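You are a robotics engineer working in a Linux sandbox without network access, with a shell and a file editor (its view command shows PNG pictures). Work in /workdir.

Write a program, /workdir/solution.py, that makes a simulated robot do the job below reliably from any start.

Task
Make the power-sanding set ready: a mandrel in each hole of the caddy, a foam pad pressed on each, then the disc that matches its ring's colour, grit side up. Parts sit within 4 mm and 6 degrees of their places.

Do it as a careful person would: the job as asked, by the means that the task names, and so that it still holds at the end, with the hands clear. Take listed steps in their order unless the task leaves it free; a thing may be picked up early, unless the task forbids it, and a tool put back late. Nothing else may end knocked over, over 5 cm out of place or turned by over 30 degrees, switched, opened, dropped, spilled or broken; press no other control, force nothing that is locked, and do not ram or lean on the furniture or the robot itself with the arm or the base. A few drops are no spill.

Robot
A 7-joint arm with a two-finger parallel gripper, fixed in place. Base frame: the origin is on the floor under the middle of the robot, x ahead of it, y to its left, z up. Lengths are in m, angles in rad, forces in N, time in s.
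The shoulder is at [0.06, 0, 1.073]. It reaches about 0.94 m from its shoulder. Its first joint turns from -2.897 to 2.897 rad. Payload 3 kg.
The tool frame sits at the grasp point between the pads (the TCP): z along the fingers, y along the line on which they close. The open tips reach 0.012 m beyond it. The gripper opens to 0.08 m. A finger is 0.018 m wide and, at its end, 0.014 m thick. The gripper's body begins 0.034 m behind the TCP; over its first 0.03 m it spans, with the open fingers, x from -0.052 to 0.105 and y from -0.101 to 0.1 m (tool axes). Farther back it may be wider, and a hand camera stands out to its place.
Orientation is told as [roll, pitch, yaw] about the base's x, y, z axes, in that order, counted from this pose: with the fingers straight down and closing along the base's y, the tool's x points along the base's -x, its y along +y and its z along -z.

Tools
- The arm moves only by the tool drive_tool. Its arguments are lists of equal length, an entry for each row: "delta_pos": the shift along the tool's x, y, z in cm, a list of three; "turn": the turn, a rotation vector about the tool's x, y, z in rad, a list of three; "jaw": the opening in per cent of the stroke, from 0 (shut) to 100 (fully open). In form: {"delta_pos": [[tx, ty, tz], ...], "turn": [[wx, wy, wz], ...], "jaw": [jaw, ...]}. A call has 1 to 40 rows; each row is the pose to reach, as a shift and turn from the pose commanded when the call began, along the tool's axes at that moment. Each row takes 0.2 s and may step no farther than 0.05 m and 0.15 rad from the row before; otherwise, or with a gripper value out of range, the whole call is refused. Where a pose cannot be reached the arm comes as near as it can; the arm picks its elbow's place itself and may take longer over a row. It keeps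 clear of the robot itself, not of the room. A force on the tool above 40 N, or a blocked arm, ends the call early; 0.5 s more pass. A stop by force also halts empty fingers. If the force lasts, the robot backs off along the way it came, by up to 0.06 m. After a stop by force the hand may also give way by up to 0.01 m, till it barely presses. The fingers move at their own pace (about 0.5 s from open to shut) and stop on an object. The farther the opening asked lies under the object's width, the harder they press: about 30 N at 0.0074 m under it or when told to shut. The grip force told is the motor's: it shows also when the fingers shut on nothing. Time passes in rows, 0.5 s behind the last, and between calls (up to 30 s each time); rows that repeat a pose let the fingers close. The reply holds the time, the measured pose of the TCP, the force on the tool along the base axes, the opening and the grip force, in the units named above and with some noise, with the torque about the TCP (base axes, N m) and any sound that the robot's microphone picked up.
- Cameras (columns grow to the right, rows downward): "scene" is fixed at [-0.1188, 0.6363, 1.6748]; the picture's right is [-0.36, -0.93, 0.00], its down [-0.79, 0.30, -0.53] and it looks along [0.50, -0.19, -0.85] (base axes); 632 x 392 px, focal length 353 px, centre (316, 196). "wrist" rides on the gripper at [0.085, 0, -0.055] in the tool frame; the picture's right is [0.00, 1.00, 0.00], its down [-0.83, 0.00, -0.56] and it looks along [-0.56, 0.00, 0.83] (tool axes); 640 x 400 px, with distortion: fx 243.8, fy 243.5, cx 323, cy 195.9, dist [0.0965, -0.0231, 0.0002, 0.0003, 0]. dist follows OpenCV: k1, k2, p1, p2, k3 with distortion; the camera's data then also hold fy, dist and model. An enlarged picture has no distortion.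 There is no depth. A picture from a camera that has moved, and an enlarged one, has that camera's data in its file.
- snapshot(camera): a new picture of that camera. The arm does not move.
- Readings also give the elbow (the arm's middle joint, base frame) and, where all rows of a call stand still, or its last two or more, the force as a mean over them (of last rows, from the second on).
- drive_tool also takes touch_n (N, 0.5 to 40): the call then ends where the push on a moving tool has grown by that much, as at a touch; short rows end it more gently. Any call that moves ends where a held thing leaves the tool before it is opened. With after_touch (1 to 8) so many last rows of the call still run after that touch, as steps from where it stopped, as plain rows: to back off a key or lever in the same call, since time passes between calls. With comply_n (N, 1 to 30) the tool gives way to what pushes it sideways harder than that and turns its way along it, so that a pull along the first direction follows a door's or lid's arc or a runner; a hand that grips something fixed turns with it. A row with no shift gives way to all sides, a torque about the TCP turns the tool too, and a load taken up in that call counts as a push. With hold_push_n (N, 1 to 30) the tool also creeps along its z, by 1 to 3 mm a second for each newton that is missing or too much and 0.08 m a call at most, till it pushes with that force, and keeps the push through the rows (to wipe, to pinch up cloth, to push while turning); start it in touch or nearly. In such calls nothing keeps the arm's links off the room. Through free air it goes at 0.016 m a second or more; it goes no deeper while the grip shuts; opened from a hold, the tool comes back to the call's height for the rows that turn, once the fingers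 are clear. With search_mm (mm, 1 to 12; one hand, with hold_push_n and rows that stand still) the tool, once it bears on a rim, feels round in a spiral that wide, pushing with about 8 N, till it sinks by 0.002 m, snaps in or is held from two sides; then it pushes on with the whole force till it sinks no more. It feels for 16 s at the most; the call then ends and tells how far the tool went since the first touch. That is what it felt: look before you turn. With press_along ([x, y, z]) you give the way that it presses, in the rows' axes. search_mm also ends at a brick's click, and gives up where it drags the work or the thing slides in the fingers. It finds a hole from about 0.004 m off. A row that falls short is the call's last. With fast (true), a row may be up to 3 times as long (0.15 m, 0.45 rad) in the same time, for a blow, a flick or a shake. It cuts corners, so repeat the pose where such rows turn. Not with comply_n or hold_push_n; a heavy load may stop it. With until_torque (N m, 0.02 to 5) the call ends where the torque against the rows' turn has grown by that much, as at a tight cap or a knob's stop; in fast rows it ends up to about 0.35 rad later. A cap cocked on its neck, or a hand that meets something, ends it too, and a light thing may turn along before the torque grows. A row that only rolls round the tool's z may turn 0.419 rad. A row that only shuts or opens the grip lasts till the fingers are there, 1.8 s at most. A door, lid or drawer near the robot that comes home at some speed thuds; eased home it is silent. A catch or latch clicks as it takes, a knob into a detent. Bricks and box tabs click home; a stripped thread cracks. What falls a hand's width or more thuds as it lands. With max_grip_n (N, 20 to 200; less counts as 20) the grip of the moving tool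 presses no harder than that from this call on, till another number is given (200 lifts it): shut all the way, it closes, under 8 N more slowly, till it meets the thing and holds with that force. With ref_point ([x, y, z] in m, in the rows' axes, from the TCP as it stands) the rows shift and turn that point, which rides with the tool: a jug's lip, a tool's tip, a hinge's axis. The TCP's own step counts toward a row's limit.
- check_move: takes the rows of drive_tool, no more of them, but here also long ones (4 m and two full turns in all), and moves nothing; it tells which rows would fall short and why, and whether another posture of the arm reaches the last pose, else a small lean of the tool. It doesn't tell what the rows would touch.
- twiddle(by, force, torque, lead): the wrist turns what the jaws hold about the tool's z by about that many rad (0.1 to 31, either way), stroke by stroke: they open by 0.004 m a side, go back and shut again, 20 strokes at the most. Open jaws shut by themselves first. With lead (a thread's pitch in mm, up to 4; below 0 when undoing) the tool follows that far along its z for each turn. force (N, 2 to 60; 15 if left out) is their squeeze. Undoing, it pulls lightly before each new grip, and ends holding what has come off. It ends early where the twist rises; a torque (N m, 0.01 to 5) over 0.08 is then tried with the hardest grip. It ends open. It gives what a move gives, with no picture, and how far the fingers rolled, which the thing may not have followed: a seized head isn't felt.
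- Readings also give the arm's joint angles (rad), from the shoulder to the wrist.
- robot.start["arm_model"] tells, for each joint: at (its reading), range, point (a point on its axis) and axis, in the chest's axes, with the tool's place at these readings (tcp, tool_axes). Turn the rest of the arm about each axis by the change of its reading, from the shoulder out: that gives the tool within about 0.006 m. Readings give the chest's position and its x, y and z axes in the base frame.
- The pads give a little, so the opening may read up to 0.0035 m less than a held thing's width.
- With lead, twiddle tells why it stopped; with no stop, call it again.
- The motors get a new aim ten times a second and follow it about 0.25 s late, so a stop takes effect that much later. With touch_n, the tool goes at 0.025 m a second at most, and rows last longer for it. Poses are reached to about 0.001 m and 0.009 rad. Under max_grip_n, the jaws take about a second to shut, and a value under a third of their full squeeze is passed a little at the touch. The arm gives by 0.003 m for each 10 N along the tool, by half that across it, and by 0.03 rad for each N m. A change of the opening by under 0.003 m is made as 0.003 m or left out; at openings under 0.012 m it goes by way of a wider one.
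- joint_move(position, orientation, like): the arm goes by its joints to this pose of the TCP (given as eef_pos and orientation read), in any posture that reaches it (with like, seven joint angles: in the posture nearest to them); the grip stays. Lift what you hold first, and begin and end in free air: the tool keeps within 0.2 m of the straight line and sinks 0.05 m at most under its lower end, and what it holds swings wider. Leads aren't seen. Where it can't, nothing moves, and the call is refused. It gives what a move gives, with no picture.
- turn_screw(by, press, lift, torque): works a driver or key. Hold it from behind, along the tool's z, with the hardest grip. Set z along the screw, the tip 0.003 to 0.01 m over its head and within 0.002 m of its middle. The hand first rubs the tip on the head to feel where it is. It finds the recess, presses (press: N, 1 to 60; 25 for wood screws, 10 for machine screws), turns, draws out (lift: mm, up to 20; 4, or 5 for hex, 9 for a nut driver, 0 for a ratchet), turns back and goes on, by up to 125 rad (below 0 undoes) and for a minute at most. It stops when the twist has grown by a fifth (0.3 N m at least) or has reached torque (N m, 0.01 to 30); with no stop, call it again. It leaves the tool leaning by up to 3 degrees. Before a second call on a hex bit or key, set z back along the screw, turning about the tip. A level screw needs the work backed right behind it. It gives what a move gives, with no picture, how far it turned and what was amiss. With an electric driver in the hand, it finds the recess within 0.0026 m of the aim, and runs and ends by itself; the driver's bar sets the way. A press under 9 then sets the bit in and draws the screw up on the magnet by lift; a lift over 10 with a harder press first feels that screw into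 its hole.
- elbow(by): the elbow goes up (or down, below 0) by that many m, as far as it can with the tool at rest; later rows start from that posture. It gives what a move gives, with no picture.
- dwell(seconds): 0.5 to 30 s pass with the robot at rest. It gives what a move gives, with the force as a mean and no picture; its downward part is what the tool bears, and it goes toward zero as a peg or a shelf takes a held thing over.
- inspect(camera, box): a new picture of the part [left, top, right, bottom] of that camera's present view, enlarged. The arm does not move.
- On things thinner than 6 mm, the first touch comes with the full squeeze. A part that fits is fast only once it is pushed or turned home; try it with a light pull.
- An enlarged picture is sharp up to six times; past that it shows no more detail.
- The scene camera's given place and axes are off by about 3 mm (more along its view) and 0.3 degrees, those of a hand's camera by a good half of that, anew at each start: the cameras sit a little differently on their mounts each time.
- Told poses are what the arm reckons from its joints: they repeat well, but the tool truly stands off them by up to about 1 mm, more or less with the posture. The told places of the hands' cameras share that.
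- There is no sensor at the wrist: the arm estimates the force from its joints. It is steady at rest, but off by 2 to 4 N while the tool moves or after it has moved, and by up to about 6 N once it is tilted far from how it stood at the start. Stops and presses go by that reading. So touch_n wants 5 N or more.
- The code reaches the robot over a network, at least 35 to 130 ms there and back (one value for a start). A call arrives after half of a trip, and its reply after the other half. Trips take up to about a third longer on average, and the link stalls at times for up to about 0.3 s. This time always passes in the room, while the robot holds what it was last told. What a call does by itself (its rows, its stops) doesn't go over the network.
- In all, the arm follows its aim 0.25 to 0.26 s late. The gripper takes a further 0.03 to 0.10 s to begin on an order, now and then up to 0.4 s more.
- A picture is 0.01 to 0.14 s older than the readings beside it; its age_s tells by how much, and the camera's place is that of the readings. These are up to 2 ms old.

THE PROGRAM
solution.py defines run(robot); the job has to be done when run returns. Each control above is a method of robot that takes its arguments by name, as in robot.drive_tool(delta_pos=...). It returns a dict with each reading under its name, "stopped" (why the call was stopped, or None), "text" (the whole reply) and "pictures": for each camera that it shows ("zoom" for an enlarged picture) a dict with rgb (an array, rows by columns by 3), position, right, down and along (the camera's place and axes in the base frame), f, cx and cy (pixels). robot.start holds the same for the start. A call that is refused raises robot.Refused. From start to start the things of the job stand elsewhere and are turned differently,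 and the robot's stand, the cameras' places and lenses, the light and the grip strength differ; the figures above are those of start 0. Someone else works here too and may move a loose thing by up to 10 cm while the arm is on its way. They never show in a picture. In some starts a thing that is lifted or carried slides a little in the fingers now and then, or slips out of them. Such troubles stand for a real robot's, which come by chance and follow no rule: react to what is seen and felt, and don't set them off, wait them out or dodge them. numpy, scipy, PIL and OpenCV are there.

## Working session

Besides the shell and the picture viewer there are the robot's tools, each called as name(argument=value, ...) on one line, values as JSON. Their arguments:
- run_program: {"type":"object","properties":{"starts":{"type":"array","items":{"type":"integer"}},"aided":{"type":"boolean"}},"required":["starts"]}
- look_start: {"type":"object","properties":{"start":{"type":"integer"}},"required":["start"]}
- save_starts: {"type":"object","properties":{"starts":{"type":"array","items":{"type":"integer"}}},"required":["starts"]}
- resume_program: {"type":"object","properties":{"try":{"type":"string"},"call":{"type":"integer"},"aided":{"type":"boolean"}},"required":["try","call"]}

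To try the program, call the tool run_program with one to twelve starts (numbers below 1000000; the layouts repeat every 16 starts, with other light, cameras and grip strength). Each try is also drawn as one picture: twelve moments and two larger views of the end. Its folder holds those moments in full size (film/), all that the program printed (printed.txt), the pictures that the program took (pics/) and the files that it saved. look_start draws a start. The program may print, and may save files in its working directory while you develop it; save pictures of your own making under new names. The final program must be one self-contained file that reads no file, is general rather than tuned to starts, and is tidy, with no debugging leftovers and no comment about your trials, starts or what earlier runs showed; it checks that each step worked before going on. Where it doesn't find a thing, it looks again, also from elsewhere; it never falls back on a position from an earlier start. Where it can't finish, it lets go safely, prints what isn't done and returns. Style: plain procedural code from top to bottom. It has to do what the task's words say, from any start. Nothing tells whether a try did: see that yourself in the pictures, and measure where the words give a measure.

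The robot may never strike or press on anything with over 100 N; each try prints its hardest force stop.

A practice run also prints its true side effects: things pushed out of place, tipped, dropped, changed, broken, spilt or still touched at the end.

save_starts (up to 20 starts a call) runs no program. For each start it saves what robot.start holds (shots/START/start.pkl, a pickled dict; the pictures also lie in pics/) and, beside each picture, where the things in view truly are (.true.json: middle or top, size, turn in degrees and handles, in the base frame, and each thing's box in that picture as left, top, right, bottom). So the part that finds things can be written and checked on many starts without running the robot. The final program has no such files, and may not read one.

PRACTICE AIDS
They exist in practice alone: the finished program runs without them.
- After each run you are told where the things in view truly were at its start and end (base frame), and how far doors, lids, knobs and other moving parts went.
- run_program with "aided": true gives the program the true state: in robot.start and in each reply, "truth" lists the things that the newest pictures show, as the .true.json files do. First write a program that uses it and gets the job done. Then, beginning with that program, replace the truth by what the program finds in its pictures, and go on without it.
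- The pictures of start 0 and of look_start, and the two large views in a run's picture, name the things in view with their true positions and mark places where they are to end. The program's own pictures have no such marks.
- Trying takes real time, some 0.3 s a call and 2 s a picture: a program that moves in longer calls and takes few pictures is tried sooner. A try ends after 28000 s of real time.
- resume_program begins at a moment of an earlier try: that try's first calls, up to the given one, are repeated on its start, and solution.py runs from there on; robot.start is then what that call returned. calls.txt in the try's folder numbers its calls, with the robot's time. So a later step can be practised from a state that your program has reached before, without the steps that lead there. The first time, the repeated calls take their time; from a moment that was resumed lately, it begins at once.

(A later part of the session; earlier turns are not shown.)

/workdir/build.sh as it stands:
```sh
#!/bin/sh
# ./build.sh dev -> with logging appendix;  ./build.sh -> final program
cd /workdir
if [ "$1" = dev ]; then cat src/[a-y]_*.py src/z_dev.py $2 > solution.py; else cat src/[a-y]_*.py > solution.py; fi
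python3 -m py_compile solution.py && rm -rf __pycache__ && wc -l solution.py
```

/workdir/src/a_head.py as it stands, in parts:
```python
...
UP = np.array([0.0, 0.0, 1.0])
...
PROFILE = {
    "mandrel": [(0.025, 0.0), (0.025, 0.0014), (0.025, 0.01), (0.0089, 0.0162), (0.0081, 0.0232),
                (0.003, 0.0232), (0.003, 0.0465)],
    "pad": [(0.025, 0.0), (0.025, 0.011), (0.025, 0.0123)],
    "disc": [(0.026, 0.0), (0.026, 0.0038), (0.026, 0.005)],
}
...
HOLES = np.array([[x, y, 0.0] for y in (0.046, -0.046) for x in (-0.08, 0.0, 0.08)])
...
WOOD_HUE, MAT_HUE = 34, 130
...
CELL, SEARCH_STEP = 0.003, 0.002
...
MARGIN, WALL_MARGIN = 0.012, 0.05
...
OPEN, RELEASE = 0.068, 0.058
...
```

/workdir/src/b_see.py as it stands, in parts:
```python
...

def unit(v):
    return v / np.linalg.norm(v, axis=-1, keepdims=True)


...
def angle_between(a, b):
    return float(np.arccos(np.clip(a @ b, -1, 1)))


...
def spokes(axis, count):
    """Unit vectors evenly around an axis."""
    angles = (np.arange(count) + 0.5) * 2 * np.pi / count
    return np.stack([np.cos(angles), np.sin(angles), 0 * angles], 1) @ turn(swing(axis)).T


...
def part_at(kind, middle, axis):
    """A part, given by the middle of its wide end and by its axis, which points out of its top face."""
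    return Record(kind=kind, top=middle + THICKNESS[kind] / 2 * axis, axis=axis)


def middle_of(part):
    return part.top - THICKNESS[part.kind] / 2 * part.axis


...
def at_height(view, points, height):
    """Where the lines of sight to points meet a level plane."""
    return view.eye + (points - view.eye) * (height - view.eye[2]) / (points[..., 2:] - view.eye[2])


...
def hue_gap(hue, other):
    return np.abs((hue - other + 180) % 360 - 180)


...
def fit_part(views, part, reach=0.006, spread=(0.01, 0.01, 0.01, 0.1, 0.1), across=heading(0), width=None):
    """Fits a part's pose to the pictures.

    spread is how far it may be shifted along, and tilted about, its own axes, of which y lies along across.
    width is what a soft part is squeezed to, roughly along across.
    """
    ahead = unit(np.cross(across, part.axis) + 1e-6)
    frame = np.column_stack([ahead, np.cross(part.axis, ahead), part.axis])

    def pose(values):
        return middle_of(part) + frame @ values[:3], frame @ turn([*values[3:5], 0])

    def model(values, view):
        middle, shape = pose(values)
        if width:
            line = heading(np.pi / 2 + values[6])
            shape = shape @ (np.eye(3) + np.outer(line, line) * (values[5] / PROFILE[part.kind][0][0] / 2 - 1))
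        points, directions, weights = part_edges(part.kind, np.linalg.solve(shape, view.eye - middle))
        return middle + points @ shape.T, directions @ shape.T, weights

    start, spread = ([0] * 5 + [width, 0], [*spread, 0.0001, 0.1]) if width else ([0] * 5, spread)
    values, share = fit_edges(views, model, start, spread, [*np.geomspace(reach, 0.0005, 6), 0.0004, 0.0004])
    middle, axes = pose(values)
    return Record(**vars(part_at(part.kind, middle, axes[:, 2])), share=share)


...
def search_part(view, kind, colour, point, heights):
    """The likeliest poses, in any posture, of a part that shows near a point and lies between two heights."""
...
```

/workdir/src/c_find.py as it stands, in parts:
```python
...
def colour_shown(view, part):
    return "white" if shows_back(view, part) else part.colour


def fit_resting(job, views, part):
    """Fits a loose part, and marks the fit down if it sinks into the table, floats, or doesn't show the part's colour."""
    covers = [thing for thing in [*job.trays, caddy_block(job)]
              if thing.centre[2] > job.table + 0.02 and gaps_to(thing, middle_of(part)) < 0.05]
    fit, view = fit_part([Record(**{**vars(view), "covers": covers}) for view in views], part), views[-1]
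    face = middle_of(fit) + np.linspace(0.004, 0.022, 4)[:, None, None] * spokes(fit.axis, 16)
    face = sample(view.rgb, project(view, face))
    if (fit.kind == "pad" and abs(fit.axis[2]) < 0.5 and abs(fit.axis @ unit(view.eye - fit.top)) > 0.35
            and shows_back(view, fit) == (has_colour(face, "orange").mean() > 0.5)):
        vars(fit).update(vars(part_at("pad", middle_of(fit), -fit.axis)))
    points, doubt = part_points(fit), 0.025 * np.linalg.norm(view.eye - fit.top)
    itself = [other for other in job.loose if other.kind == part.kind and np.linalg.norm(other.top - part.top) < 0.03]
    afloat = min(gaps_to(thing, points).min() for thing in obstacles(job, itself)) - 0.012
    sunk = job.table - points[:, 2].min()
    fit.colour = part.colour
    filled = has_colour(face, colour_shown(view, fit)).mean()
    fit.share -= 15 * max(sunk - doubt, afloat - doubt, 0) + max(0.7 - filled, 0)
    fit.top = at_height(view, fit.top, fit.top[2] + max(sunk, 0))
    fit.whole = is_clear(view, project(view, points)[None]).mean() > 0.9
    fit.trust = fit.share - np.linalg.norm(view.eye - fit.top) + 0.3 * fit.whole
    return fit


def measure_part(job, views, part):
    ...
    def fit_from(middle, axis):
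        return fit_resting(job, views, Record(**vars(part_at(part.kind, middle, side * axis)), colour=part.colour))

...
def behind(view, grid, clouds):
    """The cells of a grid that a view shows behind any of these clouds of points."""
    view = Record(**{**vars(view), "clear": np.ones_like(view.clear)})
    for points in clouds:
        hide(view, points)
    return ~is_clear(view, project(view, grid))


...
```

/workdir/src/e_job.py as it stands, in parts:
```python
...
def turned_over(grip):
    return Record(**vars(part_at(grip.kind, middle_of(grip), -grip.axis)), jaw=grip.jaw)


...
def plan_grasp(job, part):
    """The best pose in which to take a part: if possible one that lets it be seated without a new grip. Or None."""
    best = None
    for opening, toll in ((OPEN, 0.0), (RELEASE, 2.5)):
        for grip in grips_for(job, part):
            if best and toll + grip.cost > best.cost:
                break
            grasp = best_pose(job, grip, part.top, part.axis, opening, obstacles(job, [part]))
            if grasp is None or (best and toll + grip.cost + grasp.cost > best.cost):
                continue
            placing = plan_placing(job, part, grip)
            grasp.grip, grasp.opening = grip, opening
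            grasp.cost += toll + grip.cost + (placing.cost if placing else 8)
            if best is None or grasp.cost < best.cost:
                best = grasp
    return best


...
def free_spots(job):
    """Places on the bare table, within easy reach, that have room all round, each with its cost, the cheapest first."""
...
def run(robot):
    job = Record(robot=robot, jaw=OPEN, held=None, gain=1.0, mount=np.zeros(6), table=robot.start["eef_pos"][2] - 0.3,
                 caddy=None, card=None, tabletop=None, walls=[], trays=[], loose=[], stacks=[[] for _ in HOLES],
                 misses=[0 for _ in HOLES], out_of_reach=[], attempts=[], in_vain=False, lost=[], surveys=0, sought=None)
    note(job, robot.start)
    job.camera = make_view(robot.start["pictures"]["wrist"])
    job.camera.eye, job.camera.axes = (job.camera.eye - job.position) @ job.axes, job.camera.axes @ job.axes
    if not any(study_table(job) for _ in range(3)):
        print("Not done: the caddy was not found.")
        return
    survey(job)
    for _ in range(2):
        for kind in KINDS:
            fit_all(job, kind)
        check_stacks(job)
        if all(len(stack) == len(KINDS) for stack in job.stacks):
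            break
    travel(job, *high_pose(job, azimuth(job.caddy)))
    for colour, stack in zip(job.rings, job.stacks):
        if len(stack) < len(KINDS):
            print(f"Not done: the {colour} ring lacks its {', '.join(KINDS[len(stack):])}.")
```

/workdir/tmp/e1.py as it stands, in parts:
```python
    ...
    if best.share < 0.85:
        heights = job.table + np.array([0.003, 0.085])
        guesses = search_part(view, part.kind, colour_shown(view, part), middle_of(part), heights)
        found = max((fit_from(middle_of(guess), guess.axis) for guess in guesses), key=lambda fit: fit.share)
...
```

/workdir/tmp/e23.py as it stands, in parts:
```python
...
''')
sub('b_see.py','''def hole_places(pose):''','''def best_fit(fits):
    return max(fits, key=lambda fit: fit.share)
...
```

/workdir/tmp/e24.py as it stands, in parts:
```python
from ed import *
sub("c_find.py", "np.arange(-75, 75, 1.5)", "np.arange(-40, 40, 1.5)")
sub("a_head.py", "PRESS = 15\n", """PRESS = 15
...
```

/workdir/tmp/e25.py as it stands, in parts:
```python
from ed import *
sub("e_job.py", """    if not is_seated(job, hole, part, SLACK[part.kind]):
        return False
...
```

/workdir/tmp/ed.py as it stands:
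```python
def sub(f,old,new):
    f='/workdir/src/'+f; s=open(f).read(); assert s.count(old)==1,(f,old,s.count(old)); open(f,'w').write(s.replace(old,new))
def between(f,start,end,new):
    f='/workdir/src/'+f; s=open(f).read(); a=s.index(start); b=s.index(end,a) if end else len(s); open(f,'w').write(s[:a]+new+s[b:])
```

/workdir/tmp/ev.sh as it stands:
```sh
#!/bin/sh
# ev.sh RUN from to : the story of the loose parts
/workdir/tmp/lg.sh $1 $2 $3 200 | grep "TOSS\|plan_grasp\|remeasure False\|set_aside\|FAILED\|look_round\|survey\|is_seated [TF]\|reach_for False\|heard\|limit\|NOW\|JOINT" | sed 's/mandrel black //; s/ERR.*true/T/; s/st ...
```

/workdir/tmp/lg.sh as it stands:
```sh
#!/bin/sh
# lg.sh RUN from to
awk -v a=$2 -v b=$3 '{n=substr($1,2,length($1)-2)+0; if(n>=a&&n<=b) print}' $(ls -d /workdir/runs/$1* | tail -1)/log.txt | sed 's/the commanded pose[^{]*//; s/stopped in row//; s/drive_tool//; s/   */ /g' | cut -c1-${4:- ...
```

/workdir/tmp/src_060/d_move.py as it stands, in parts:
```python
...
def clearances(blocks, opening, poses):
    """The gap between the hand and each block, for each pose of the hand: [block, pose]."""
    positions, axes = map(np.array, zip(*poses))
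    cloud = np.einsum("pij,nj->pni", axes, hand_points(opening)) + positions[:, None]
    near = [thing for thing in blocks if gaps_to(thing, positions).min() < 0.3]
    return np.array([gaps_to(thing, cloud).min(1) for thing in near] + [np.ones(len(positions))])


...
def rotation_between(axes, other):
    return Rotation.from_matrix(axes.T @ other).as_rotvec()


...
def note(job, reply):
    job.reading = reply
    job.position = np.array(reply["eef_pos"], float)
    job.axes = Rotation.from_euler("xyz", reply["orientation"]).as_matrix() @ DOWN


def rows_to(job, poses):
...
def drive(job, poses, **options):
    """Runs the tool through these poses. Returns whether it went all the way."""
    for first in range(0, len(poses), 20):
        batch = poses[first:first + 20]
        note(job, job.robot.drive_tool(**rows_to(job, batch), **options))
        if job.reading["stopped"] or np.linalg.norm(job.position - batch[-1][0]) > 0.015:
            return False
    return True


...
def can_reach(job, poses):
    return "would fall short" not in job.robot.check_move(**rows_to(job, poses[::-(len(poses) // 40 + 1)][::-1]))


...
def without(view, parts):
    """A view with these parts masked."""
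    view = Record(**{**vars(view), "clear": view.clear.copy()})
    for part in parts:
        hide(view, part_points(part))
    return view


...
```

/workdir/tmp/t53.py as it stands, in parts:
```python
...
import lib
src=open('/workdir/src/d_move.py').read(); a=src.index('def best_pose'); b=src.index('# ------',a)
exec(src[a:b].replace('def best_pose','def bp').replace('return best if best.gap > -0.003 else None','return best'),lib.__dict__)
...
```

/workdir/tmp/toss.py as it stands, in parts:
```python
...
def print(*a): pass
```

```bash
cd /workdir && grep -l "REFUSED" runs/0[3-6]*/log.txt | head -20; grep -h "REFUSED" runs/0[3-6]*/log.txt | cut -c1-160 | sort | uniq -c | head; grep -l "Traceback" runs/0[3-6]*/log.txt; cat tmp/drop.py tmp/toss.py tmp/flip2.py; sh tmp/ev.sh 063_start2032 150 222
```

```text
runs/036_start215/log.txt
_DROP.update(mandrel=0.4, pad=0.4, disc=0.4)

_seat = seat; _TOSS = [0]
def seat(job):
    if job.held.kind == 'mandrel' and angle_between(job.held.axis, -UP) < 0.7 and _rng.random() < 0.6 and _TOSS[0] < 12:
        home = job.position.copy()
        for _ in range(30):
            spot = home + _rng.uniform(0.03, 0.10) * heading(_rng.uniform(0, 6.3)); spot[2] = job.table + _rng.uniform(0.085, 0.11)
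            if inside_table(job, spot) < 0.07 or np.linalg.norm((spot - SHOULDER)[:2]) > 0.82: continue
            if any(np.linalg.norm((p.top - spot)[:2]) < 0.07 for p in job.loose + stacked_parts(job)): continue
            pose = best_pose(job, job.held, spot, turn(_rng.uniform(0, 0.5) * heading(_rng.uniform(0, 6.3))) @ UP, OPEN, obstacles(job))
            if pose and pose.gap > 0.01 and travel(job, pose.position, pose.axes):
                _TOSS[0] += 1; _log('TOSS', _f(spot))
                set_jaw(job, OPEN); job.held = None; stay(job)
                move(job, np.array([*job.position[:2], job.table + 0.16]))
                look_from(job, np.array([*home[:2], job.caddy[2]]), 0.24)
                return None
    return _seat(job)
_fa = fit_all
def fit_all(job, kind):
    if kind == 'mandrel' and not getattr(job, 'once', 0):
        job.once = 1; _fa(job, kind)
def check_stacks(job): pass
def _judge(): return 'tosses %d' % _TOSS[0]
def print(*a): pass
_fit_all = fit_all
def _snap(job, p, tag):
    r = job.robot.snapshot(camera='wrist')
    T = [t for t in r['truth'] if t['name'] in _TR.values() and np.linalg.norm(np.array(t['centre'])[:2] - p[:2]) < 0.07]
    _log(tag, [(t['name'][:1], t['centre'], t['tilt']) for t in T])
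def _take(job, part, leans):
    global LEANS
    keep = LEANS
    look_from(job, middle_of(part), 0.19); views = [look(job, middle_of(part), 0.055)]
    remeasure(job, part, views)
    ok = False
    for lean in leans:
        LEANS = np.radians([lean])
        if plan_grasp(job, part): ok = pick_up(job, part, views); break
    LEANS = keep
    return ok and measure_held(job)
def _flip(job, colour, leans):
    part = min([p for p in job.loose if p.colour == colour and p.share > .8], key=lambda p: np.linalg.norm(p.top - SHOULDER) + 9 * (p.top[2] < .75))
    if not _take(job, part, leans): _log('no take'); return
    h = job.held; f = part_at(h.kind, middle_of(h), -h.axis); h.top, h.axis = f.top, f.axis
    set_aside(job); at = job.position.copy(); at[2] = job.table + 0.005
    look_from(job, at, 0.19); look(job); _snap(job, at, 'FLIPPED %s' % colour)
    job.trays.append(block(at + 0.01 * UP, radius=0.04)); _EXTRA.append(job.trays[-1])
_EXTRA = []; _DONE = []
def fit_all(job, kind):
    if kind not in _DONE:
        _DONE.append(kind)
        for colour, leans in _PLAN.get(kind, []): mend_posture(job); _flip(job, colour, leans)
        if _EXTRA:
            job.trays = [t for t in job.trays if not any(t is e for e in _EXTRA)]
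            for e in _EXTRA: look_round(job, e.centre)
            _EXTRA.clear()
    _fit_all(job, kind)
_PLAN = dict(pad=[('orange', [-39, -36, -33]), ('orange', [-39, -36, -33])], disc=[('white', [26, 18, 10]), ('yellow', [26, 18, 10]), ('blue', [26, 18, 10])])
[178] is_seated True hole 3 0.87 off [-0, -0, -0] tilt 0.8 Ttilt 0
[182] pg at [99, 711, 785] tilt 0.2 -> lean 0 yaw 123 gap 23.1 cost 0.16
[213] is_seated True hole 4 0.88 off [-0, -0, -0] tilt 0.6 Ttilt 0
[217] pg at [395, 824, 785] tilt 1.0 -> lean -39 yaw 172 gap 6.1 cost 2.64
```

```bash
cd /workdir/tmp && cat > e26.py <<'EOF'
from ed import *
sub("d_move.py", """        note(job, job.robot.drive_tool(**rows_to(job, batch), **options))
        if job.reading""", """        try:
            note(job, job.robot.drive_tool(**rows_to(job, batch), **options))
        except job.robot.Refused:
            return False
        if job.reading""")
EOF
python3 e26.py; cd .. && ./build.sh && cat > tmp/lint.py <<'EOF'
import ast,collections,sys
src=open('/workdir/solution.py').read(); tree=ast.parse(src)
loads=collections.Counter(n.id for n in ast.walk(tree) if isinstance(n,ast.Name) and isinstance(n.ctx,ast.Load))
for n in tree.body:
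    names=[]
    if isinstance(n,ast.FunctionDef): names=[n.name]
    elif isinstance(n,ast.Assign): names=[x.id for t in n.targets for x in ast.walk(t) if isinstance(x,ast.Name)]
    elif isinstance(n,(ast.Import,ast.ImportFrom)): names=[a.asname or a.name for a in n.names]
    for k in names:
        if not loads[k] and k!='run': print('unused global',k)
for f in ast.walk(tree):
    if isinstance(f,ast.FunctionDef):
        l={n.id for n in ast.walk(f) if isinstance(n,ast.Name) and isinstance(n.ctx,ast.Load)}
        s={n.id for n in ast.walk(f) if isinstance(n,ast.Name) and isinstance(n.ctx,ast.Store)}|{a.arg for a in f.args.args}
        u=s-l-{'_'}
        if u: print('unused in',f.name,u)
W=int(sys.argv[1]) if len(sys.argv)>1 else 120
L=[(i+1,l) for i,l in enumerate(src.splitlines()) if len(l)>W]
print(len(L),'long lines')
for i,l in L: print(i,l)
EOF
python3 tmp/lint.py 120
```

```text
1758 solution.py
23 long lines
133     return np.vstack([part.top - depth * part.axis + radius * spokes(part.axis, 16) for radius, depth in PROFILE[part.kind]])
336     lines = [width * (cosine * unit(toward) + sign * sine * np.cross(UP, unit(toward))) + (half - level) * UP for sign in (-1, 1)]
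423         column, row = np.int32(points[:, :2] * eye[2] / (eye[2] - points[:, 2:]) / SEARCH_STEP + half + 0.5).clip(0, 2 * half).T
437     far, near = (np.linalg.norm(at_height(view, point, min(height, view.eye[2] - 0.03)) - view.eye) for height in heights)
448         guesses += [(scores[:, k].max(), middles[scores[:, k].argmax()], frame @ axes[k]) for k in np.argsort(-scores.max(0))[:12]]
451         if all(angle_between(axis, other.axis) > 0.25 or np.linalg.norm(middle - middle_of(other)) > 0.025 for other in chosen):
536     masks["mat"] = (hue_gap(hue, MAT_HUE) < 70) & (saturation > 0.03) & (saturation < 0.3) & (np.abs(light - 0.65) < 0.3)
668     """Fits a loose part, and marks the fit down if it sinks into the table, floats, or doesn't show the part's colour."""
691     """Fits a part from where it is believed to be; if that fits badly, searches all postures and those that look alike."""
699     guesses = search_part(view, part.kind, colour_shown(view, part), middle_of(part), job.table + np.array([0.003, 0.085]))
706         found += [fit_from(middle_of(fit), twin) for twin in [mirrored, -mirrored, -axis][:3 if part.kind == "mandrel" else 1]]
715     """Whether a face of this colour may belong to a part that is not yet in its place; a white one may be any part's back."""
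897         turns.append(min(short, short - 2 * np.pi * unit(short + 1e-9), key=lambda way: np.linalg.norm(way - turns[-1])))
1007             if clearances(job.walls, job.jaw, way).min() > -WALL_MARGIN / 2 and can_reach(job, [*way, (goal.position, goal.axes)]):
1019     return Record(**{**vars(job.camera), "eye": job.position + job.axes @ job.camera.eye, "axes": job.camera.axes @ job.axes.T})
1031         reply = job.robot.inspect(camera="wrist", box=np.int32([*low, *np.clip(pixels.max(0), low + 60, limit)]).tolist())
1078     """The caddy's rough pose from the fixed camera; if the arm hides it, from a look round with the hand too. Or None."""
1316     """Tells by its rim whether what looks like the white disc is a pad or a disc that lies on its back, and notes it so."""
1347     return (np.linalg.norm(position - grasp.position) < 0.02 and np.linalg.norm(rotation_between(axes, grasp.axes)) < 0.15
1478     """An easy pose in which the held part touches a free spot, turned as nearly as can be to the way it will lie; or None."""
1489     for (grip, misfit), (spot, toll) in sorted(product(options, free_spots(job)), key=lambda pair: pair[0][1] + pair[1][1]):
1532         fit = fit_part([view], Record(kind=stack[-1].kind, top=stack[-1].top, axis=UP), 0.003, (0.004, 0.004, 0.0015, 0.02, 0.02))
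1741                  misses=[0 for _ in HOLES], out_of_reach=[], attempts=[], in_vain=False, lost=[], surveys=0, sought=None)
```

```bash
cd /workdir/tmp && cp -r ../src src_063 && cat > e27.py <<'EOF'
from ed import *
sub("b_see.py", """    return np.vstack([part.top - depth * part.axis + radius * spokes(part.axis, 16) for radius, depth in PROFILE[part.kind]])""",
"""    around = spokes(part.axis, 16)
    return np.vstack([part.top - depth * part.axis + radius * around for radius, depth in PROFILE[part.kind]])""")
sub("b_see.py", """    lines = [width * (cosine * unit(toward) + sign * sine * np.cross(UP, unit(toward))) + (half - level) * UP for sign in (-1, 1)]""",
"""    lines = [width * (cosine * unit(toward) + sign * sine * np.cross(UP, unit(toward))) + (half - level) * UP
             for sign in (-1, 1)]""")
sub("b_see.py", """        column, row = np.int32(points[:, :2] * eye[2] / (eye[2] - points[:, 2:]) / SEARCH_STEP + half + 0.5).clip(0, 2 * half).T""",
"""        flat = points[:, :2] * eye[2] / (eye[2] - points[:, 2:])
        column, row = np.int32(flat / SEARCH_STEP + half + 0.5).clip(0, 2 * half).T""")
sub("b_see.py", """    far, near = (np.linalg.norm(at_height(view, point, min(height, view.eye[2] - 0.03)) - view.eye) for height in heights)""",
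"""    far, near = (np.linalg.norm(at_height(view, point, height) - view.eye)
                 for height in np.minimum(heights, view.eye[2] - 0.03))""")
sub("b_see.py", """        guesses += [(scores[:, k].max(), middles[scores[:, k].argmax()], frame @ axes[k]) for k in np.argsort(-scores.max(0))[:12]]""",
"""        guesses += [(scores[:, k].max(), middles[scores[:, k].argmax()], frame @ axes[k])
                    for k in np.argsort(-scores.max(0))[:12]]""")
sub("b_see.py", """        if all(angle_between(axis, other.axis) > 0.25 or np.linalg.norm(middle - middle_of(other)) > 0.025 for other in chosen):""",
"""        if all(angle_between(axis, other.axis) > 0.25 or np.linalg.norm(middle - middle_of(other)) > 0.025
               for other in chosen):""")
sub("c_find.py", """    masks["mat"] = (hue_gap(hue, MAT_HUE) < 70) & (saturation > 0.03) & (saturation < 0.3) & (np.abs(light - 0.65) < 0.3)""",
"""    masks["mat"] = (hue_gap(hue, MAT_HUE) < 70) & (saturation > 0.03) & (saturation < 0.3) & (abs(light - 0.65) < 0.3)""")
sub("c_find.py", '''"""Fits a loose part, and marks the fit down if it sinks into the table, floats, or doesn't show the part's colour."""''',
'''"""Fits a loose part, and marks the fit down if it sinks into the table, floats, or lacks the part's colour."""''')
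sub("c_find.py", '''"""Fits a part from where it is believed to be; if that fits badly, searches all postures and those that look alike."""''',
'''"""Fits a part from where it is believed to be; if that fits badly, searches all postures and their look-alikes."""''')
sub("c_find.py", """    guesses = search_part(view, part.kind, colour_shown(view, part), middle_of(part), job.table + np.array([0.003, 0.085]))""",
"""    heights = job.table + np.array([0.003, 0.085])
    guesses = search_part(view, part.kind, colour_shown(view, part), middle_of(part), heights)""")
sub("c_find.py", """        found += [fit_from(middle_of(fit), twin) for twin in [mirrored, -mirrored, -axis][:3 if part.kind == "mandrel" else 1]]""",
"""        twins = [mirrored, -mirrored, -axis] if part.kind == "mandrel" else [mirrored]
        found += [fit_from(middle_of(fit), twin) for twin in twins]""")
sub("c_find.py", '''"""Whether a face of this colour may belong to a part that is not yet in its place; a white one may be any part's back."""''',
'''"""Whether a face of this colour may belong to a part that is not yet in place; a white one may be any back."""''')
sub("d_move.py", """        turns.append(min(short, short - 2 * np.pi * unit(short + 1e-9), key=lambda way: np.linalg.norm(way - turns[-1])))""",
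"""        long = short - 2 * np.pi * unit(short + 1e-9)
        turns.append(min(short, long, key=lambda way: np.linalg.norm(way - turns[-1])))""")
sub("d_move.py", """            if clearances(job.walls, job.jaw, way).min() > -WALL_MARGIN / 2 and can_reach(job, [*way, (goal.position, goal.axes)]):""",
"""            if (clearances(job.walls, job.jaw, way).min() > -WALL_MARGIN / 2
                    and can_reach(job, [*way, (goal.position, goal.axes)])):""")
sub("d_move.py", """    return Record(**{**vars(job.camera), "eye": job.position + job.axes @ job.camera.eye, "axes": job.camera.axes @ job.axes.T})""",
"""    return changed(job.camera, eye=job.position + job.axes @ job.camera.eye, axes=job.camera.axes @ job.axes.T)""")
sub("d_move.py", """        reply = job.robot.inspect(camera="wrist", box=np.int32([*low, *np.clip(pixels.max(0), low + 60, limit)]).tolist())""",
"""        high = np.clip(pixels.max(0), low + 60, limit)
        reply = job.robot.inspect(camera="wrist", box=np.int32([*low, *high]).tolist())""")
sub("d_move.py", """    view = Record(**{**vars(view), "clear": view.clear.copy()})""", """    view = changed(view, clear=view.clear.copy())""")
sub("c_find.py", """    view = Record(**{**vars(view), "clear": np.ones_like(view.clear)})""", """    view = changed(view, clear=np.ones_like(view.clear))""")
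sub("c_find.py", """[Record(**{**vars(view), "covers": covers}) for view in views]""", """[changed(view, covers=covers) for view in views]""")
sub("c_find.py", """Record(**vars(part_at(part.kind, middle, side * axis)), colour=part.colour)""", """changed(part_at(part.kind, middle, side * axis), colour=part.colour)""")
sub("b_see.py", """Record(**vars(part_at(part.kind, middle, axes[:, 2])), share=share)""", """changed(part_at(part.kind, middle, axes[:, 2]), share=share)""")
sub("e_job.py", """Record(**vars(part_at(grip.kind, middle_of(grip), -grip.axis)), jaw=grip.jaw)""", """changed(part_at(grip.kind, middle_of(grip), -grip.axis), jaw=grip.jaw)""")
sub("b_see.py", """def unit(v):""", '''def changed(record, **fields):
    """A copy of a record with these fields set."""
    return Record(**{**vars(record), **fields})


def unit(v):''')
sub("e_job.py", '''"""The caddy's rough pose from the fixed camera; if the arm hides it, from a look round with the hand too. Or None."""''',
'''"""The caddy's rough pose from the fixed camera or, if the arm hides it, from a look round as well. Or None."""''')
sub("e_job.py", '''"""Tells by its rim whether what looks like the white disc is a pad or a disc that lies on its back, and notes it so."""''',
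'''"""Tells by its rim whether what looks like the white disc is a pad or a disc on its back, and notes it so."""''')
sub("e_job.py", """    return (np.linalg.norm(position - grasp.position) < 0.02 and np.linalg.norm(rotation_between(axes, grasp.axes)) < 0.15
""", """    return (np.linalg.norm(position - grasp.position) < 0.02
            and np.linalg.norm(rotation_between(axes, grasp.axes)) < 0.15
""")
sub("e_job.py", '''"""An easy pose in which the held part touches a free spot, turned as nearly as can be to the way it will lie; or None."""''',
'''"""An easy pose in which the held part touches a free spot, turned nearly as it will come to lie; or None."""''')
sub("e_job.py", """    best = None
    for (grip, misfit), (spot, toll) in sorted(product(options, free_spots(job)), key=lambda pair: pair[0][1] + pair[1][1]):""",
"""    best, pairs = None, sorted(product(options, free_spots(job)), key=lambda pair: pair[0][1] + pair[1][1])
    for (grip, misfit), (spot, toll) in pairs:""")
sub("e_job.py", """        fit = fit_part([view], Record(kind=stack[-1].kind, top=stack[-1].top, axis=UP), 0.003, (0.004, 0.004, 0.0015, 0.02, 0.02))""",
"""        fit = fit_part([view], changed(stack[-1], axis=UP), 0.003, (0.004, 0.004, 0.0015, 0.02, 0.02))""")
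between("e_job.py", "    job = Record(robot=robot", "    note(job, robot.start)", """    job = Record(robot=robot, jaw=OPEN, held=None, gain=1.0, mount=np.zeros(6), table=robot.start["eef_pos"][2] - 0.3,
                 caddy=None, card=None, tabletop=None, walls=[], trays=[], loose=[], lost=[], sought=None, surveys=0,
                 stacks=[[] for _ in HOLES], misses=[0 for _ in HOLES], out_of_reach=[], attempts=[], in_vain=False)
""")
EOF
python3 e27.py; cd .. && ./build.sh && python3 tmp/lint.py 120
```

```text
1775 solution.py
0 long lines
```

```bash
cd /workdir && ./build.sh dev tmp/drop.py
```

```text
1900 solution.py
```

run_program(starts=[2033,2034,2035,2036,2038,2039,2040,2045], aided=true)

```text
start 2033: the program ran to its end; ended at 1013 s after 873 calls; force stops 0; side effects: none; picture: runs/064_start2033/film.png
truly, at the start (base frame, m): mandrel caddy middle [0.43, 0.32, 0.758], turned -45.0 degrees; sanding mandrel middle [0.285, 0.556, 0.772], turned -155.0 degrees; foam pad middle [0.549, 0.171, 0.755], turned 5.0 degrees; abrasive disc middle [0.72, 0.214, 0.76], turned -45.0 degrees; sanding mandrel middle [0.182, 0.418, 0.772], turned -165.0 degrees; foam pad middle [0.52, 0.018, 0.755], turned -169.0 degrees; abrasive disc middle [0.608, 0.218, 0.76], turned -45.0 degrees; sanding mandrel middle [0.103, 0.603, 0.763], turned -69.0 degrees; foam pad middle [0.624, -0.1, 0.746], turned -41.0 degrees; abrasive disc middle [0.778, 0.156, 0.76], turned -45.0 degrees; sanding mandrel middle [0.327, 0.484, 0.772], turned -59.0 degrees; foam pad middle [0.419, 0.13, 0.746], turned -59.0 degrees; abrasive disc middle [0.724, 0.102, 0.76], turned -45.0 degrees; sanding mandrel middle [0.184, 0.647, 0.763], turned -152.0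 degrees; foam pad middle [0.612, 0.106, 0.755], turned -45.0 degrees; abrasive disc middle [0.666, 0.16, 0.76], turned -45.0 degrees
truly, at the end (base frame, m): mandrel caddy middle [0.43, 0.32, 0.758], turned -45.0 degrees; foam pad middle [0.413, 0.415, 0.805], turned 35.0 degrees; abrasive disc middle [0.412, 0.416, 0.814], turned -15.0 degrees; sanding mandrel middle [0.412, 0.415, 0.776], turned 173.0 degrees; abrasive disc middle [0.47, 0.358, 0.814], turned -30.0 degrees; sanding mandrel middle [0.404, 0.293, 0.776], turned -143.0 degrees; foam pad middle [0.461, 0.236, 0.805], turned 13.0 degrees; abrasive disc middle [0.525, 0.302, 0.814], turned -60.0 degrees; sanding mandrel middle [0.525, 0.302, 0.776], turned -90.0 degrees; abrasive disc middle [0.349, 0.348, 0.814], turned 157.0 degrees; foam pad middle [0.405, 0.293, 0.805], turned -15.0 degrees; abrasive disc middle [0.404, 0.293, 0.814], turned -38.0 degrees; sanding mandrel middle [0.46, 0.237, 0.776], turned 128.0 degrees; foam pad middle [0.525, 0.302, 0.805], turned -96.0 degrees; abrasive disc middle [0.46, 0.235, 0.814], turned -7.0 degrees; sanding set leaflet middle [0.649, 0.52, 0.873], turned -44.0 degrees

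start 2034: the program ran to its end; ended at 1032 s after 845 calls; force stops 0; side effects: none; picture: runs/064_start2034/film.png
truly, at the start (base frame, m): mandrel caddy middle [0.514, 0.403, 0.758], turned 45.0 degrees; sanding mandrel middle [0.203, 0.636, 0.763], turned 25.0 degrees; foam pad middle [0.526, 0.169, 0.746], turned 57.0 degrees; abrasive disc middle [0.826, 0.249, 0.76], turned -45.0 degrees; sanding mandrel middle [0.225, 0.436, 0.763], turned 73.0 degrees; foam pad middle [0.676, 0.057, 0.755], turned 22.0 degrees; abrasive disc middle [0.714, 0.253, 0.76], turned -45.0 degrees; sanding mandrel middle [0.326, 0.746, 0.763], turned -84.0 degrees; foam pad middle [0.726, -0.047, 0.752], turned 26.0 degrees; abrasive disc middle [0.884, 0.191, 0.76], turned -45.0 degrees; sanding mandrel middle [0.331, 0.345, 0.763], turned -37.0 degrees; foam pad middle [0.597, 0.202, 0.754], turned -142.0 degrees; abrasive disc middle [0.83, 0.138, 0.76], turned -45.0 degrees; sanding mandrel middle [0.376, 0.656, 0.772], turned -45.0 degrees; foam pad middle [0.718, 0.142, 0.755], turned -45.0 degrees; abrasive disc middle [0.772, 0.195, 0.76], turned -45.0 degrees
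truly, at the end (base frame, m): mandrel caddy middle [0.514, 0.403, 0.758], turned 45.0 degrees; sanding mandrel middle [0.484, 0.32, 0.776], turned -17.0 degrees; foam pad middle [0.532, 0.499, 0.805], turned 85.0 degrees; abrasive disc middle [0.42, 0.384, 0.813], turned -44.0 degrees; sanding mandrel middle [0.476, 0.442, 0.776], turned 44.0 degrees; foam pad middle [0.42, 0.386, 0.805], turned 35.0 degrees; abrasive disc middle [0.475, 0.441, 0.814], turned -37.0 degrees; sanding mandrel middle [0.419, 0.385, 0.776], turned -98.0 degrees; foam pad middle [0.54, 0.377, 0.805], turned 71.0 degrees; abrasive disc middle [0.533, 0.499, 0.814], turned -31.0 degrees; sanding mandrel middle [0.532, 0.498, 0.776], turned -29.0 degrees; foam pad middle [0.597, 0.434, 0.805], turned -125.0 degrees; abrasive disc middle [0.483, 0.32, 0.814], turned -22.0 degrees; sanding mandrel middle [0.541, 0.377, 0.776], turned -76.0 degrees; foam pad middle [0.485, 0.318, 0.805], turned 139.0 degrees; abrasive disc middle [0.54, 0.377, 0.814], turned -37.0 degrees

start 2035: the program ran to its end; ended at 1082 s after 949 calls; force stops 0; side effects: none; picture: runs/064_start2035/film.png
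truly, at the start (base frame, m): mandrel caddy middle [0.417, 0.497, 0.758], turned 46.0 degrees; sanding mandrel middle [0.061, 0.686, 0.763], turned 163.0 degrees; foam pad middle [0.501, 0.252, 0.755], turned -45.0 degrees; abrasive disc middle [0.72, 0.355, 0.76], turned -45.0 degrees; sanding mandrel middle [0.237, 0.538, 0.772], turned 13.0 degrees; foam pad middle [0.522, 0.16, 0.755], turned 17.0 degrees; abrasive disc middle [0.608, 0.359, 0.76], turned -45.0 degrees; sanding mandrel middle [0.138, 0.758, 0.763], turned -31.0 degrees; foam pad middle [0.844, 0.257, 0.746], turned 39.0 degrees; abrasive disc middle [0.778, 0.297, 0.76], turned -45.0 degrees; sanding mandrel middle [0.206, 0.454, 0.763], turned -61.0 degrees; foam pad middle [0.602, 0.101, 0.755], turned -98.0 degrees; abrasive disc middle [0.724, 0.243, 0.76], turned -45.0 degrees; sanding mandrel middle [0.267, 0.814, 0.772], turned 108.0 degrees; foam pad middle [0.612, 0.247, 0.755], turned -45.0 degrees; abrasive disc middle [0.666, 0.301, 0.76], turned -45.0 degrees
truly, at the end (base frame, m): mandrel caddy middle [0.417, 0.497, 0.758], turned 46.0 degrees; sanding mandrel middle [0.39, 0.414, 0.776], turned 125.0 degrees; foam pad middle [0.377, 0.535, 0.805], turned 9.0 degrees; abrasive disc middle [0.322, 0.477, 0.814], turned 3.0 degrees; sanding mandrel middle [0.378, 0.535, 0.776], turned -17.0 degrees; foam pad middle [0.389, 0.414, 0.805], turned 61.0 degrees; abrasive disc middle [0.376, 0.536, 0.814], turned -45.0 degrees; sanding mandrel middle [0.323, 0.477, 0.776], turned -67.0 degrees; foam pad middle [0.433, 0.593, 0.805], turned 77.0 degrees; abrasive disc middle [0.433, 0.593, 0.814], turned -22.0 degrees; sanding mandrel middle [0.445, 0.471, 0.776], turned -105.0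 degrees; foam pad middle [0.5, 0.529, 0.805], turned -83.0 degrees; abrasive disc middle [0.39, 0.414, 0.814], turned -37.0 degrees; sanding mandrel middle [0.434, 0.593, 0.776], turned 85.0 degrees; foam pad middle [0.445, 0.472, 0.805], turned -35.0 degrees; abrasive disc middle [0.445, 0.472, 0.814], turned -2.0 degrees

start 2036: the program ran to its end; ended at 1303 s after 1021 calls; force stops 0; side effects: none; picture: runs/064_start2036/film.png
truly, at the start (base frame, m): mandrel caddy middle [0.479, 0.303, 0.758], turned 140.0 degrees; sanding mandrel middle [0.315, 0.728, 0.763], turned -10.0 degrees; foam pad middle [0.569, 0.103, 0.754], turned 38.0 degrees; abrasive disc middle [0.826, 0.249, 0.76], turned -45.0 degrees; sanding mandrel middle [0.387, 0.509, 0.772], turned 156.0 degrees; foam pad middle [0.665, 0.088, 0.755], turned -45.0 degrees; abrasive disc middle [0.714, 0.253, 0.76], turned -45.0 degrees; sanding mandrel middle [0.257, 0.649, 0.763], turned -58.0 degrees; foam pad middle [0.724, -0.066, 0.746], turned 150.0 degrees; abrasive disc middle [0.884, 0.191, 0.76], turned -45.0 degrees; sanding mandrel middle [0.175, 0.488, 0.763], turned -70.0 degrees; foam pad middle [0.684, -0.001, 0.755], turned -51.0 degrees; abrasive disc middle [0.83, 0.137, 0.76], turned -45.0 degrees; sanding mandrel middle [0.398, 0.669, 0.772], turned -44.0 degrees; foam pad middle [0.718, 0.141, 0.755], turned -45.0 degrees; abrasive disc middle [0.772, 0.195, 0.76], turned -45.0 degrees
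truly, at the end (base frame, m): mandrel caddy middle [0.479, 0.303, 0.758], turned 140.0 degrees; sanding mandrel middle [0.443, 0.384, 0.776], turned -41.0 degrees; foam pad middle [0.383, 0.313, 0.805], turned 52.0 degrees; abrasive disc middle [0.506, 0.211, 0.813], turned -60.0 degrees; sanding mandrel middle [0.384, 0.313, 0.776], turned -154.0 degrees; foam pad middle [0.504, 0.331, 0.805], turned -45.0 degrees; abrasive disc middle [0.444, 0.261, 0.814], turned -37.0 degrees; sanding mandrel middle [0.504, 0.332, 0.776], turned -95.0 degrees; foam pad middle [0.565, 0.28, 0.805], turned -179.0 degrees; abrasive disc middle [0.384, 0.312, 0.814], turned -4.0 degrees; sanding mandrel middle [0.506, 0.21, 0.776], turned -136.0 degrees; foam pad middle [0.444, 0.261, 0.805], turned -2.0 degrees; abrasive disc middle [0.566, 0.279, 0.814], turned -22.0 degrees; sanding mandrel middle [0.445, 0.262, 0.776], turned -84.0 degrees; foam pad middle [0.442, 0.384, 0.805], turned -2.0 degrees; abrasive disc middle [0.505, 0.33, 0.814], turned -23.0 degrees

start 2038: the program ran to its end; ended at 1090 s after 947 calls; force stops 0; side effects: none; picture: runs/064_start2038/film.png
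truly, at the start (base frame, m): mandrel caddy middle [0.304, 0.454, 0.758], turned -127.0 degrees; sanding mandrel middle [0.059, 0.768, 0.763], turned 154.0 degrees; foam pad middle [0.412, 0.245, 0.755], turned -3.0 degrees; abrasive disc middle [0.649, 0.359, 0.76], turned -44.0 degrees; sanding mandrel middle [0.08, 0.539, 0.772], turned 144.0 degrees; foam pad middle [0.486, 0.181, 0.755], turned -16.0 degrees; abrasive disc middle [0.537, 0.361, 0.76], turned -44.0 degrees; sanding mandrel middle [0.122, 0.678, 0.772], turned -47.0 degrees; foam pad middle [0.541, 0.11, 0.755], turned -158.0 degrees; abrasive disc middle [0.708, 0.302, 0.76], turned -44.0 degrees; sanding mandrel middle [0.184, 0.612, 0.772], turned -47.0 degrees; foam pad middle [0.485, 0.306, 0.755], turned -44.0 degrees; abrasive disc middle [0.655, 0.247, 0.76], turned -44.0 degrees; sanding mandrel middle [0.16, 0.854, 0.763], turned 115.0 degrees; foam pad middle [0.544, 0.249, 0.755], turned -44.0 degrees; abrasive disc middle [0.596, 0.304, 0.76], turned -44.0 degrees
truly, at the end (base frame, m): mandrel caddy middle [0.304, 0.454, 0.758], turned -127.0 degrees; sanding mandrel middle [0.226, 0.413, 0.776], turned 125.0 degrees; foam pad middle [0.395, 0.486, 0.805], turned 25.0 degrees; abrasive disc middle [0.395, 0.486, 0.814], turned -36.0 degrees; sanding mandrel middle [0.274, 0.477, 0.776], turned 91.0 degrees; foam pad middle [0.348, 0.423, 0.805], turned 29.0 degrees; abrasive disc middle [0.348, 0.424, 0.814], turned -38.0 degrees; sanding mandrel middle [0.348, 0.422, 0.776], turned -78.0 degrees; foam pad middle [0.3, 0.358, 0.805], turned -106.0 degrees; abrasive disc middle [0.301, 0.359, 0.814], turned -14.0 degrees; sanding mandrel middle [0.395, 0.486, 0.776], turned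 -70.0 degrees; foam pad middle [0.321, 0.541, 0.805], turned -24.0 degrees; abrasive disc middle [0.321, 0.542, 0.814], turned -21.0 degrees; sanding mandrel middle [0.3, 0.358, 0.776], turned 27.0 degrees; foam pad middle [0.274, 0.478, 0.805], turned -37.0 degrees; abrasive disc middle [0.274, 0.477, 0.814], turned -21.0 degrees

start 2039: the program ran to its end; ended at 936 s after 785 calls; force stops 0; side effects: none; picture: runs/064_start2039/film.png
truly, at the start (base frame, m): mandrel caddy middle [0.389, 0.352, 0.758], turned -46.0 degrees; sanding mandrel middle [0.113, 0.52, 0.772], turned -52.0 degrees; foam pad middle [0.433, 0.12, 0.755], turned 48.0 degrees; abrasive disc middle [0.684, 0.249, 0.76], turned -45.0 degrees; sanding mandrel middle [0.16, 0.394, 0.772], turned 11.0 degrees; foam pad middle [0.536, 0.076, 0.755], turned 76.0 degrees; abrasive disc middle [0.573, 0.253, 0.76], turned -45.0 degrees; sanding mandrel middle [0.021, 0.567, 0.763], turned -30.0 degrees; foam pad middle [0.633, -0.021, 0.746], turned 52.0 degrees; abrasive disc middle [0.742, 0.191, 0.76], turned -45.0 degrees; sanding mandrel middle [0.293, 0.513, 0.772], turned -33.0 degrees; foam pad middle [0.519, 0.199, 0.755], turned -45.0 degrees; abrasive disc middle [0.689, 0.137, 0.76], turned -45.0 degrees; sanding mandrel middle [0.15, 0.691, 0.763], turned -27.0 degrees; foam pad middle [0.69, 0.037, 0.746], turned 130.0 degrees; abrasive disc middle [0.631, 0.195, 0.76], turned -45.0 degrees
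truly, at the end (base frame, m): mandrel caddy middle [0.388, 0.351, 0.758], turned -46.0 degrees; sanding mandrel middle [0.361, 0.325, 0.776], turned -90.0 degrees; foam pad middle [0.426, 0.391, 0.805], turned 36.0 degrees; abrasive disc middle [0.371, 0.448, 0.814], turned -15.0 degrees; sanding mandrel middle [0.427, 0.389, 0.776], turned -11.0 degrees; foam pad middle [0.304, 0.384, 0.805], turned 99.0 degrees; abrasive disc middle [0.426, 0.391, 0.814], turned -45.0 degrees; sanding mandrel middle [0.416, 0.267, 0.776], turned -78.0 degrees; foam pad middle [0.36, 0.326, 0.805], turned 92.0 degrees; abrasive disc middle [0.484, 0.334, 0.814], turned -53.0 degrees; sanding mandrel middle [0.483, 0.331, 0.776], turned -64.0 degrees; foam pad middle [0.484, 0.333, 0.805], turned -36.0 degrees; abrasive disc middle [0.305, 0.385, 0.814], turned 0.0 degrees; sanding mandrel middle [0.305, 0.383, 0.776], turned -58.0 degrees; foam pad middle [0.371, 0.448, 0.805], turned 171.0 degrees; abrasive disc middle [0.361, 0.326, 0.814], turned -15.0 degrees

start 2040: the program ran to its end; ended at 1156 s after 944 calls; force stops 0; side effects: none; picture: runs/064_start2040/film.png
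truly, at the start (base frame, m): mandrel caddy middle [0.546, 0.291, 0.758], turned -126.0 degrees; sanding mandrel middle [0.272, 0.401, 0.772], turned 2.0 degrees; foam pad middle [0.553, 0.075, 0.755], turned 133.0 degrees; abrasive disc middle [0.82, 0.185, 0.76], turned -45.0 degrees; sanding mandrel middle [0.124, 0.474, 0.763], turned -140.0 degrees; foam pad middle [0.63, 0.018, 0.755], turned -92.0 degrees; abrasive disc middle [0.709, 0.189, 0.76], turned -45.0 degrees; sanding mandrel middle [0.225, 0.551, 0.763], turned 73.0 degrees; foam pad middle [0.732, -0.088, 0.753], turned -48.0 degrees; abrasive disc middle [0.878, 0.126, 0.76], turned -45.0 degrees; sanding mandrel middle [0.367, 0.348, 0.757], turned -150.0 degrees; foam pad middle [0.655, 0.136, 0.755], turned -45.0 degrees; abrasive disc middle [0.824, 0.073, 0.76], turned -45.0 degrees; foam pad middle [0.713, 0.077, 0.755], turned -45.0 degrees; abrasive disc middle [0.766, 0.131, 0.76], turned -45.0 degrees; sanding mandrel middle [0.506, 0.677, 0.763], turned -79.0 degrees
truly, at the end (base frame, m): mandrel caddy middle [0.545, 0.29, 0.758], turned -127.0 degrees; sanding mandrel middle [0.588, 0.257, 0.776], turned -23.0 degrees; foam pad middle [0.515, 0.313, 0.805], turned -156.0 degrees; abrasive disc middle [0.637, 0.322, 0.813], turned 118.0 degrees; sanding mandrel middle [0.54, 0.193, 0.776], turned 160.0 degrees; foam pad middle [0.638, 0.322, 0.805], turned -75.0 degrees; abrasive disc middle [0.589, 0.258, 0.814], turned -54.0 degrees; sanding mandrel middle [0.636, 0.322, 0.776], turned 30.0 degrees; foam pad middle [0.562, 0.378, 0.805], turned 1.0 degrees; abrasive disc middle [0.541, 0.194, 0.814], turned -129.0 degrees; sanding mandrel middle [0.562, 0.377, 0.776],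 turned -171.0 degrees; foam pad middle [0.589, 0.258, 0.805], turned -30.0 degrees; abrasive disc middle [0.561, 0.376, 0.814], turned 23.0 degrees; sanding mandrel middle [0.515, 0.313, 0.776], turned 99.0 degrees; foam pad middle [0.541, 0.194, 0.805], turned -30.0 degrees; abrasive disc middle [0.515, 0.313, 0.813], turned -31.0 degrees

start 2045: the program ran to its end; ended at 1334 s after 996 calls; force stops 0; side effects: none; picture: runs/064_start2045/film.png
truly, at the start (base frame, m): mandrel caddy middle [0.451, 0.45, 0.758], turned 39.0 degrees; sanding mandrel middle [0.256, 0.827, 0.763], turned 115.0 degrees; foam pad middle [0.511, 0.19, 0.755], turned 144.0 degrees; abrasive disc middle [0.755, 0.32, 0.76], turned -45.0 degrees; sanding mandrel middle [0.197, 0.469, 0.763], turned 151.0 degrees; foam pad middle [0.616, 0.13, 0.755], turned -109.0 degrees; abrasive disc middle [0.643, 0.324, 0.76], turned -45.0 degrees; sanding mandrel middle [0.151, 0.732, 0.763], turned -158.0 degrees; foam pad middle [0.658, 0.055, 0.755], turned -149.0 degrees; abrasive disc middle [0.813, 0.262, 0.76], turned -45.0 degrees; sanding mandrel middle [0.283, 0.497, 0.763], turned 144.0 degrees; foam pad middle [0.544, 0.28, 0.755], turned 24.0 degrees; abrasive disc middle [0.759, 0.208, 0.76], turned -45.0 degrees; sanding mandrel middle [0.095, 0.66, 0.763], turned 74.0 degrees; foam pad middle [0.697, 0.166, 0.755], turned 108.0 degrees; abrasive disc middle [0.701, 0.266, 0.76], turned -45.0 degrees
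truly, at the end (base frame, m): mandrel caddy middle [0.451, 0.45, 0.758], turned 39.0 degrees; sanding mandrel middle [0.418, 0.493, 0.776], turned -152.0 degrees; foam pad middle [0.479, 0.542, 0.805], turned 172.0 degrees; abrasive disc middle [0.355, 0.442, 0.814], turned -9.0 degrees; sanding mandrel middle [0.476, 0.421, 0.776], turned 75.0 degrees; foam pad middle [0.477, 0.42, 0.805], turned -117.0 degrees; abrasive disc middle [0.418, 0.493, 0.814], turned -23.0 degrees; sanding mandrel middle [0.356, 0.442, 0.776], turned 164.0 degrees; foam pad middle [0.417, 0.492, 0.805], turned -167.0 degrees; abrasive disc middle [0.481, 0.543, 0.814], turned -15.0 degrees; sanding mandrel middle [0.538, 0.471, 0.776], turned 120.0 degrees; foam pad middle [0.544, 0.281, 0.755], turned 19.0 degrees; abrasive disc middle [0.759, 0.208, 0.76], turned -45.0 degrees; sanding mandrel middle [0.48, 0.543, 0.776], turned 37.0 degrees; foam pad middle [0.356, 0.443, 0.805], turned 148.0 degrees; abrasive disc middle [0.476, 0.421, 0.814], turned -25.0 degrees
Not done: the blue ring lacks its mandrel, pad, disc.
```

```bash
cd /workdir && for d in runs/064*; do echo "$(basename $d) drops $(grep -c INJECTED $d/log.txt) $(grep -h RESULT $d/log.txt)"; done; sh tmp/ev.sh 064_start2045 20 420 120 | grep -v "is_seated True" | head -60
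```

```text
064_start2033 drops 4 [873] RESULT 011 112 0?1 113 121 ?1? worst 3.0 mm 0 deg
064_start2034 drops 3 [845] RESULT 021 1?1 011 121 111 ?1? worst 1.7 mm 0 deg
064_start2035 drops 7 [949] RESULT 0?1 113 111 212 122 ?1? worst 2.7 mm 0 deg
064_start2036 drops 6 [1021] RESULT 0?1 111 102 ?12 113 10? worst 2.7 mm 0 deg
064_start2038 drops 5 [947] RESULT 111 123 113 ?12 011 0?? worst 2.7 mm 0 deg
064_start2039 drops 1 [785] RESULT ?22 133 133 123 122 0?? worst 3.5 mm 0 deg
064_start2040 drops 6 [944] RESULT 121 111 111 112 001 0?? worst 2.0 mm 0 deg
064_start2045 drops 4 [996] RESULT 121 102 102 ??? 121 1?? worst 2.1 mm 0 deg
[40] survey loose [6, 6, 6] stacks [0, 0, 0, 0, 0, 0] trays 5
[45] pg at [413, 792, 786] tilt 0.5 -> lean -33 yaw 159 gap 7.7 cost 1.39
[49] STOP {'heard': 'thud'} [0.4106, 0.7897, 0.8169] 0.068
[50] rm False black 3  0.23 at [413, 792, 786] tilt 1.4 
[50] reach_for False 0.23
[54] pg at [95, 659, 786] tilt 0.3 -> lean 0 yaw 146 gap 20.0 cost 0.23
[88] pg at [255, 827, 786] tilt 0.5 -> lean -26 yaw 156 gap 17.2 cost 0.76
[102] travel FAILED to [376, 491, 845] at [374, 491, 857]
[104] seat FAILED holding False at [374, 491, 857]
[117] lr [5, 6, 6]
[121] pg at [323, 552, 747] tilt 178.2 -> lean -147 yaw 153 gap 3.0 cost 17.13
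[134] seat FAILED holding True at [322, 551, 808]
[139] set_aside at [48, 616, 820]
[149] lr [5, 6, 6]
[153] pg at [86, 619, 766] tilt 60.0 -> lean -45 yaw 108 gap 7.5 cost 1.86
[187] pg at [283, 497, 786] tilt 0.4 -> lean 0 yaw 84 gap 17.3 cost 0.17
[222] pg at [197, 469, 786] tilt 0.2 -> lean 0 yaw 84 gap 19.6 cost 0.17
[256] pg at [151, 732, 786] tilt 0.1 -> lean 0 yaw 37 gap 32.6 cost 0.11
[287] seat FAILED holding False at [355, 442, 840]
[299] lr [2, 6, 6]
[308] rm False black 1  0.91 at [373, 451, 826] tilt 19.7 
[312] rm False black 1  0.40 at [334, 551, 785] tilt 9.0 
[322] lr [0, 6, 6]
[331] lr [1, 6, 6]
[335] pg at [395, 846, 739] tilt 179.7 -> None
[335] reach_for False 0.91
[339] rm False black 1  0.41 at [446, 792, 814] tilt 120.7 
[343] pg at [395, 847, 739] tilt 179.6 -> None
[343] reach_for False 0.93
[347] pg at [395, 846, 739] tilt 179.7 -> None
[347] reach_for False 0.92
[351] pg at [395, 846, 739] tilt 179.7 -> None
[351] reach_for False 0.92
[355] pg at [395, 846, 739] tilt 179.8 -> None
[355] reach_for False 0.91
[359] rm False black 1  0.44 at [454, 773, 780] tilt 120.8 
[375] survey loose [1, 6, 6] stacks [1, 1, 1, 0, 1, 1] trays 5
[381] pg at [395, 846, 741] tilt 174.6 -> None
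[381] reach_for False 0.86
[393] lr [2, 6, 6]
[409] survey loose [2, 6, 6] stacks [1, 1, 1, 0, 1, 1] trays 5
[414] rm False black 1  0.33 at [387, 816, 788] tilt 7.2 
```

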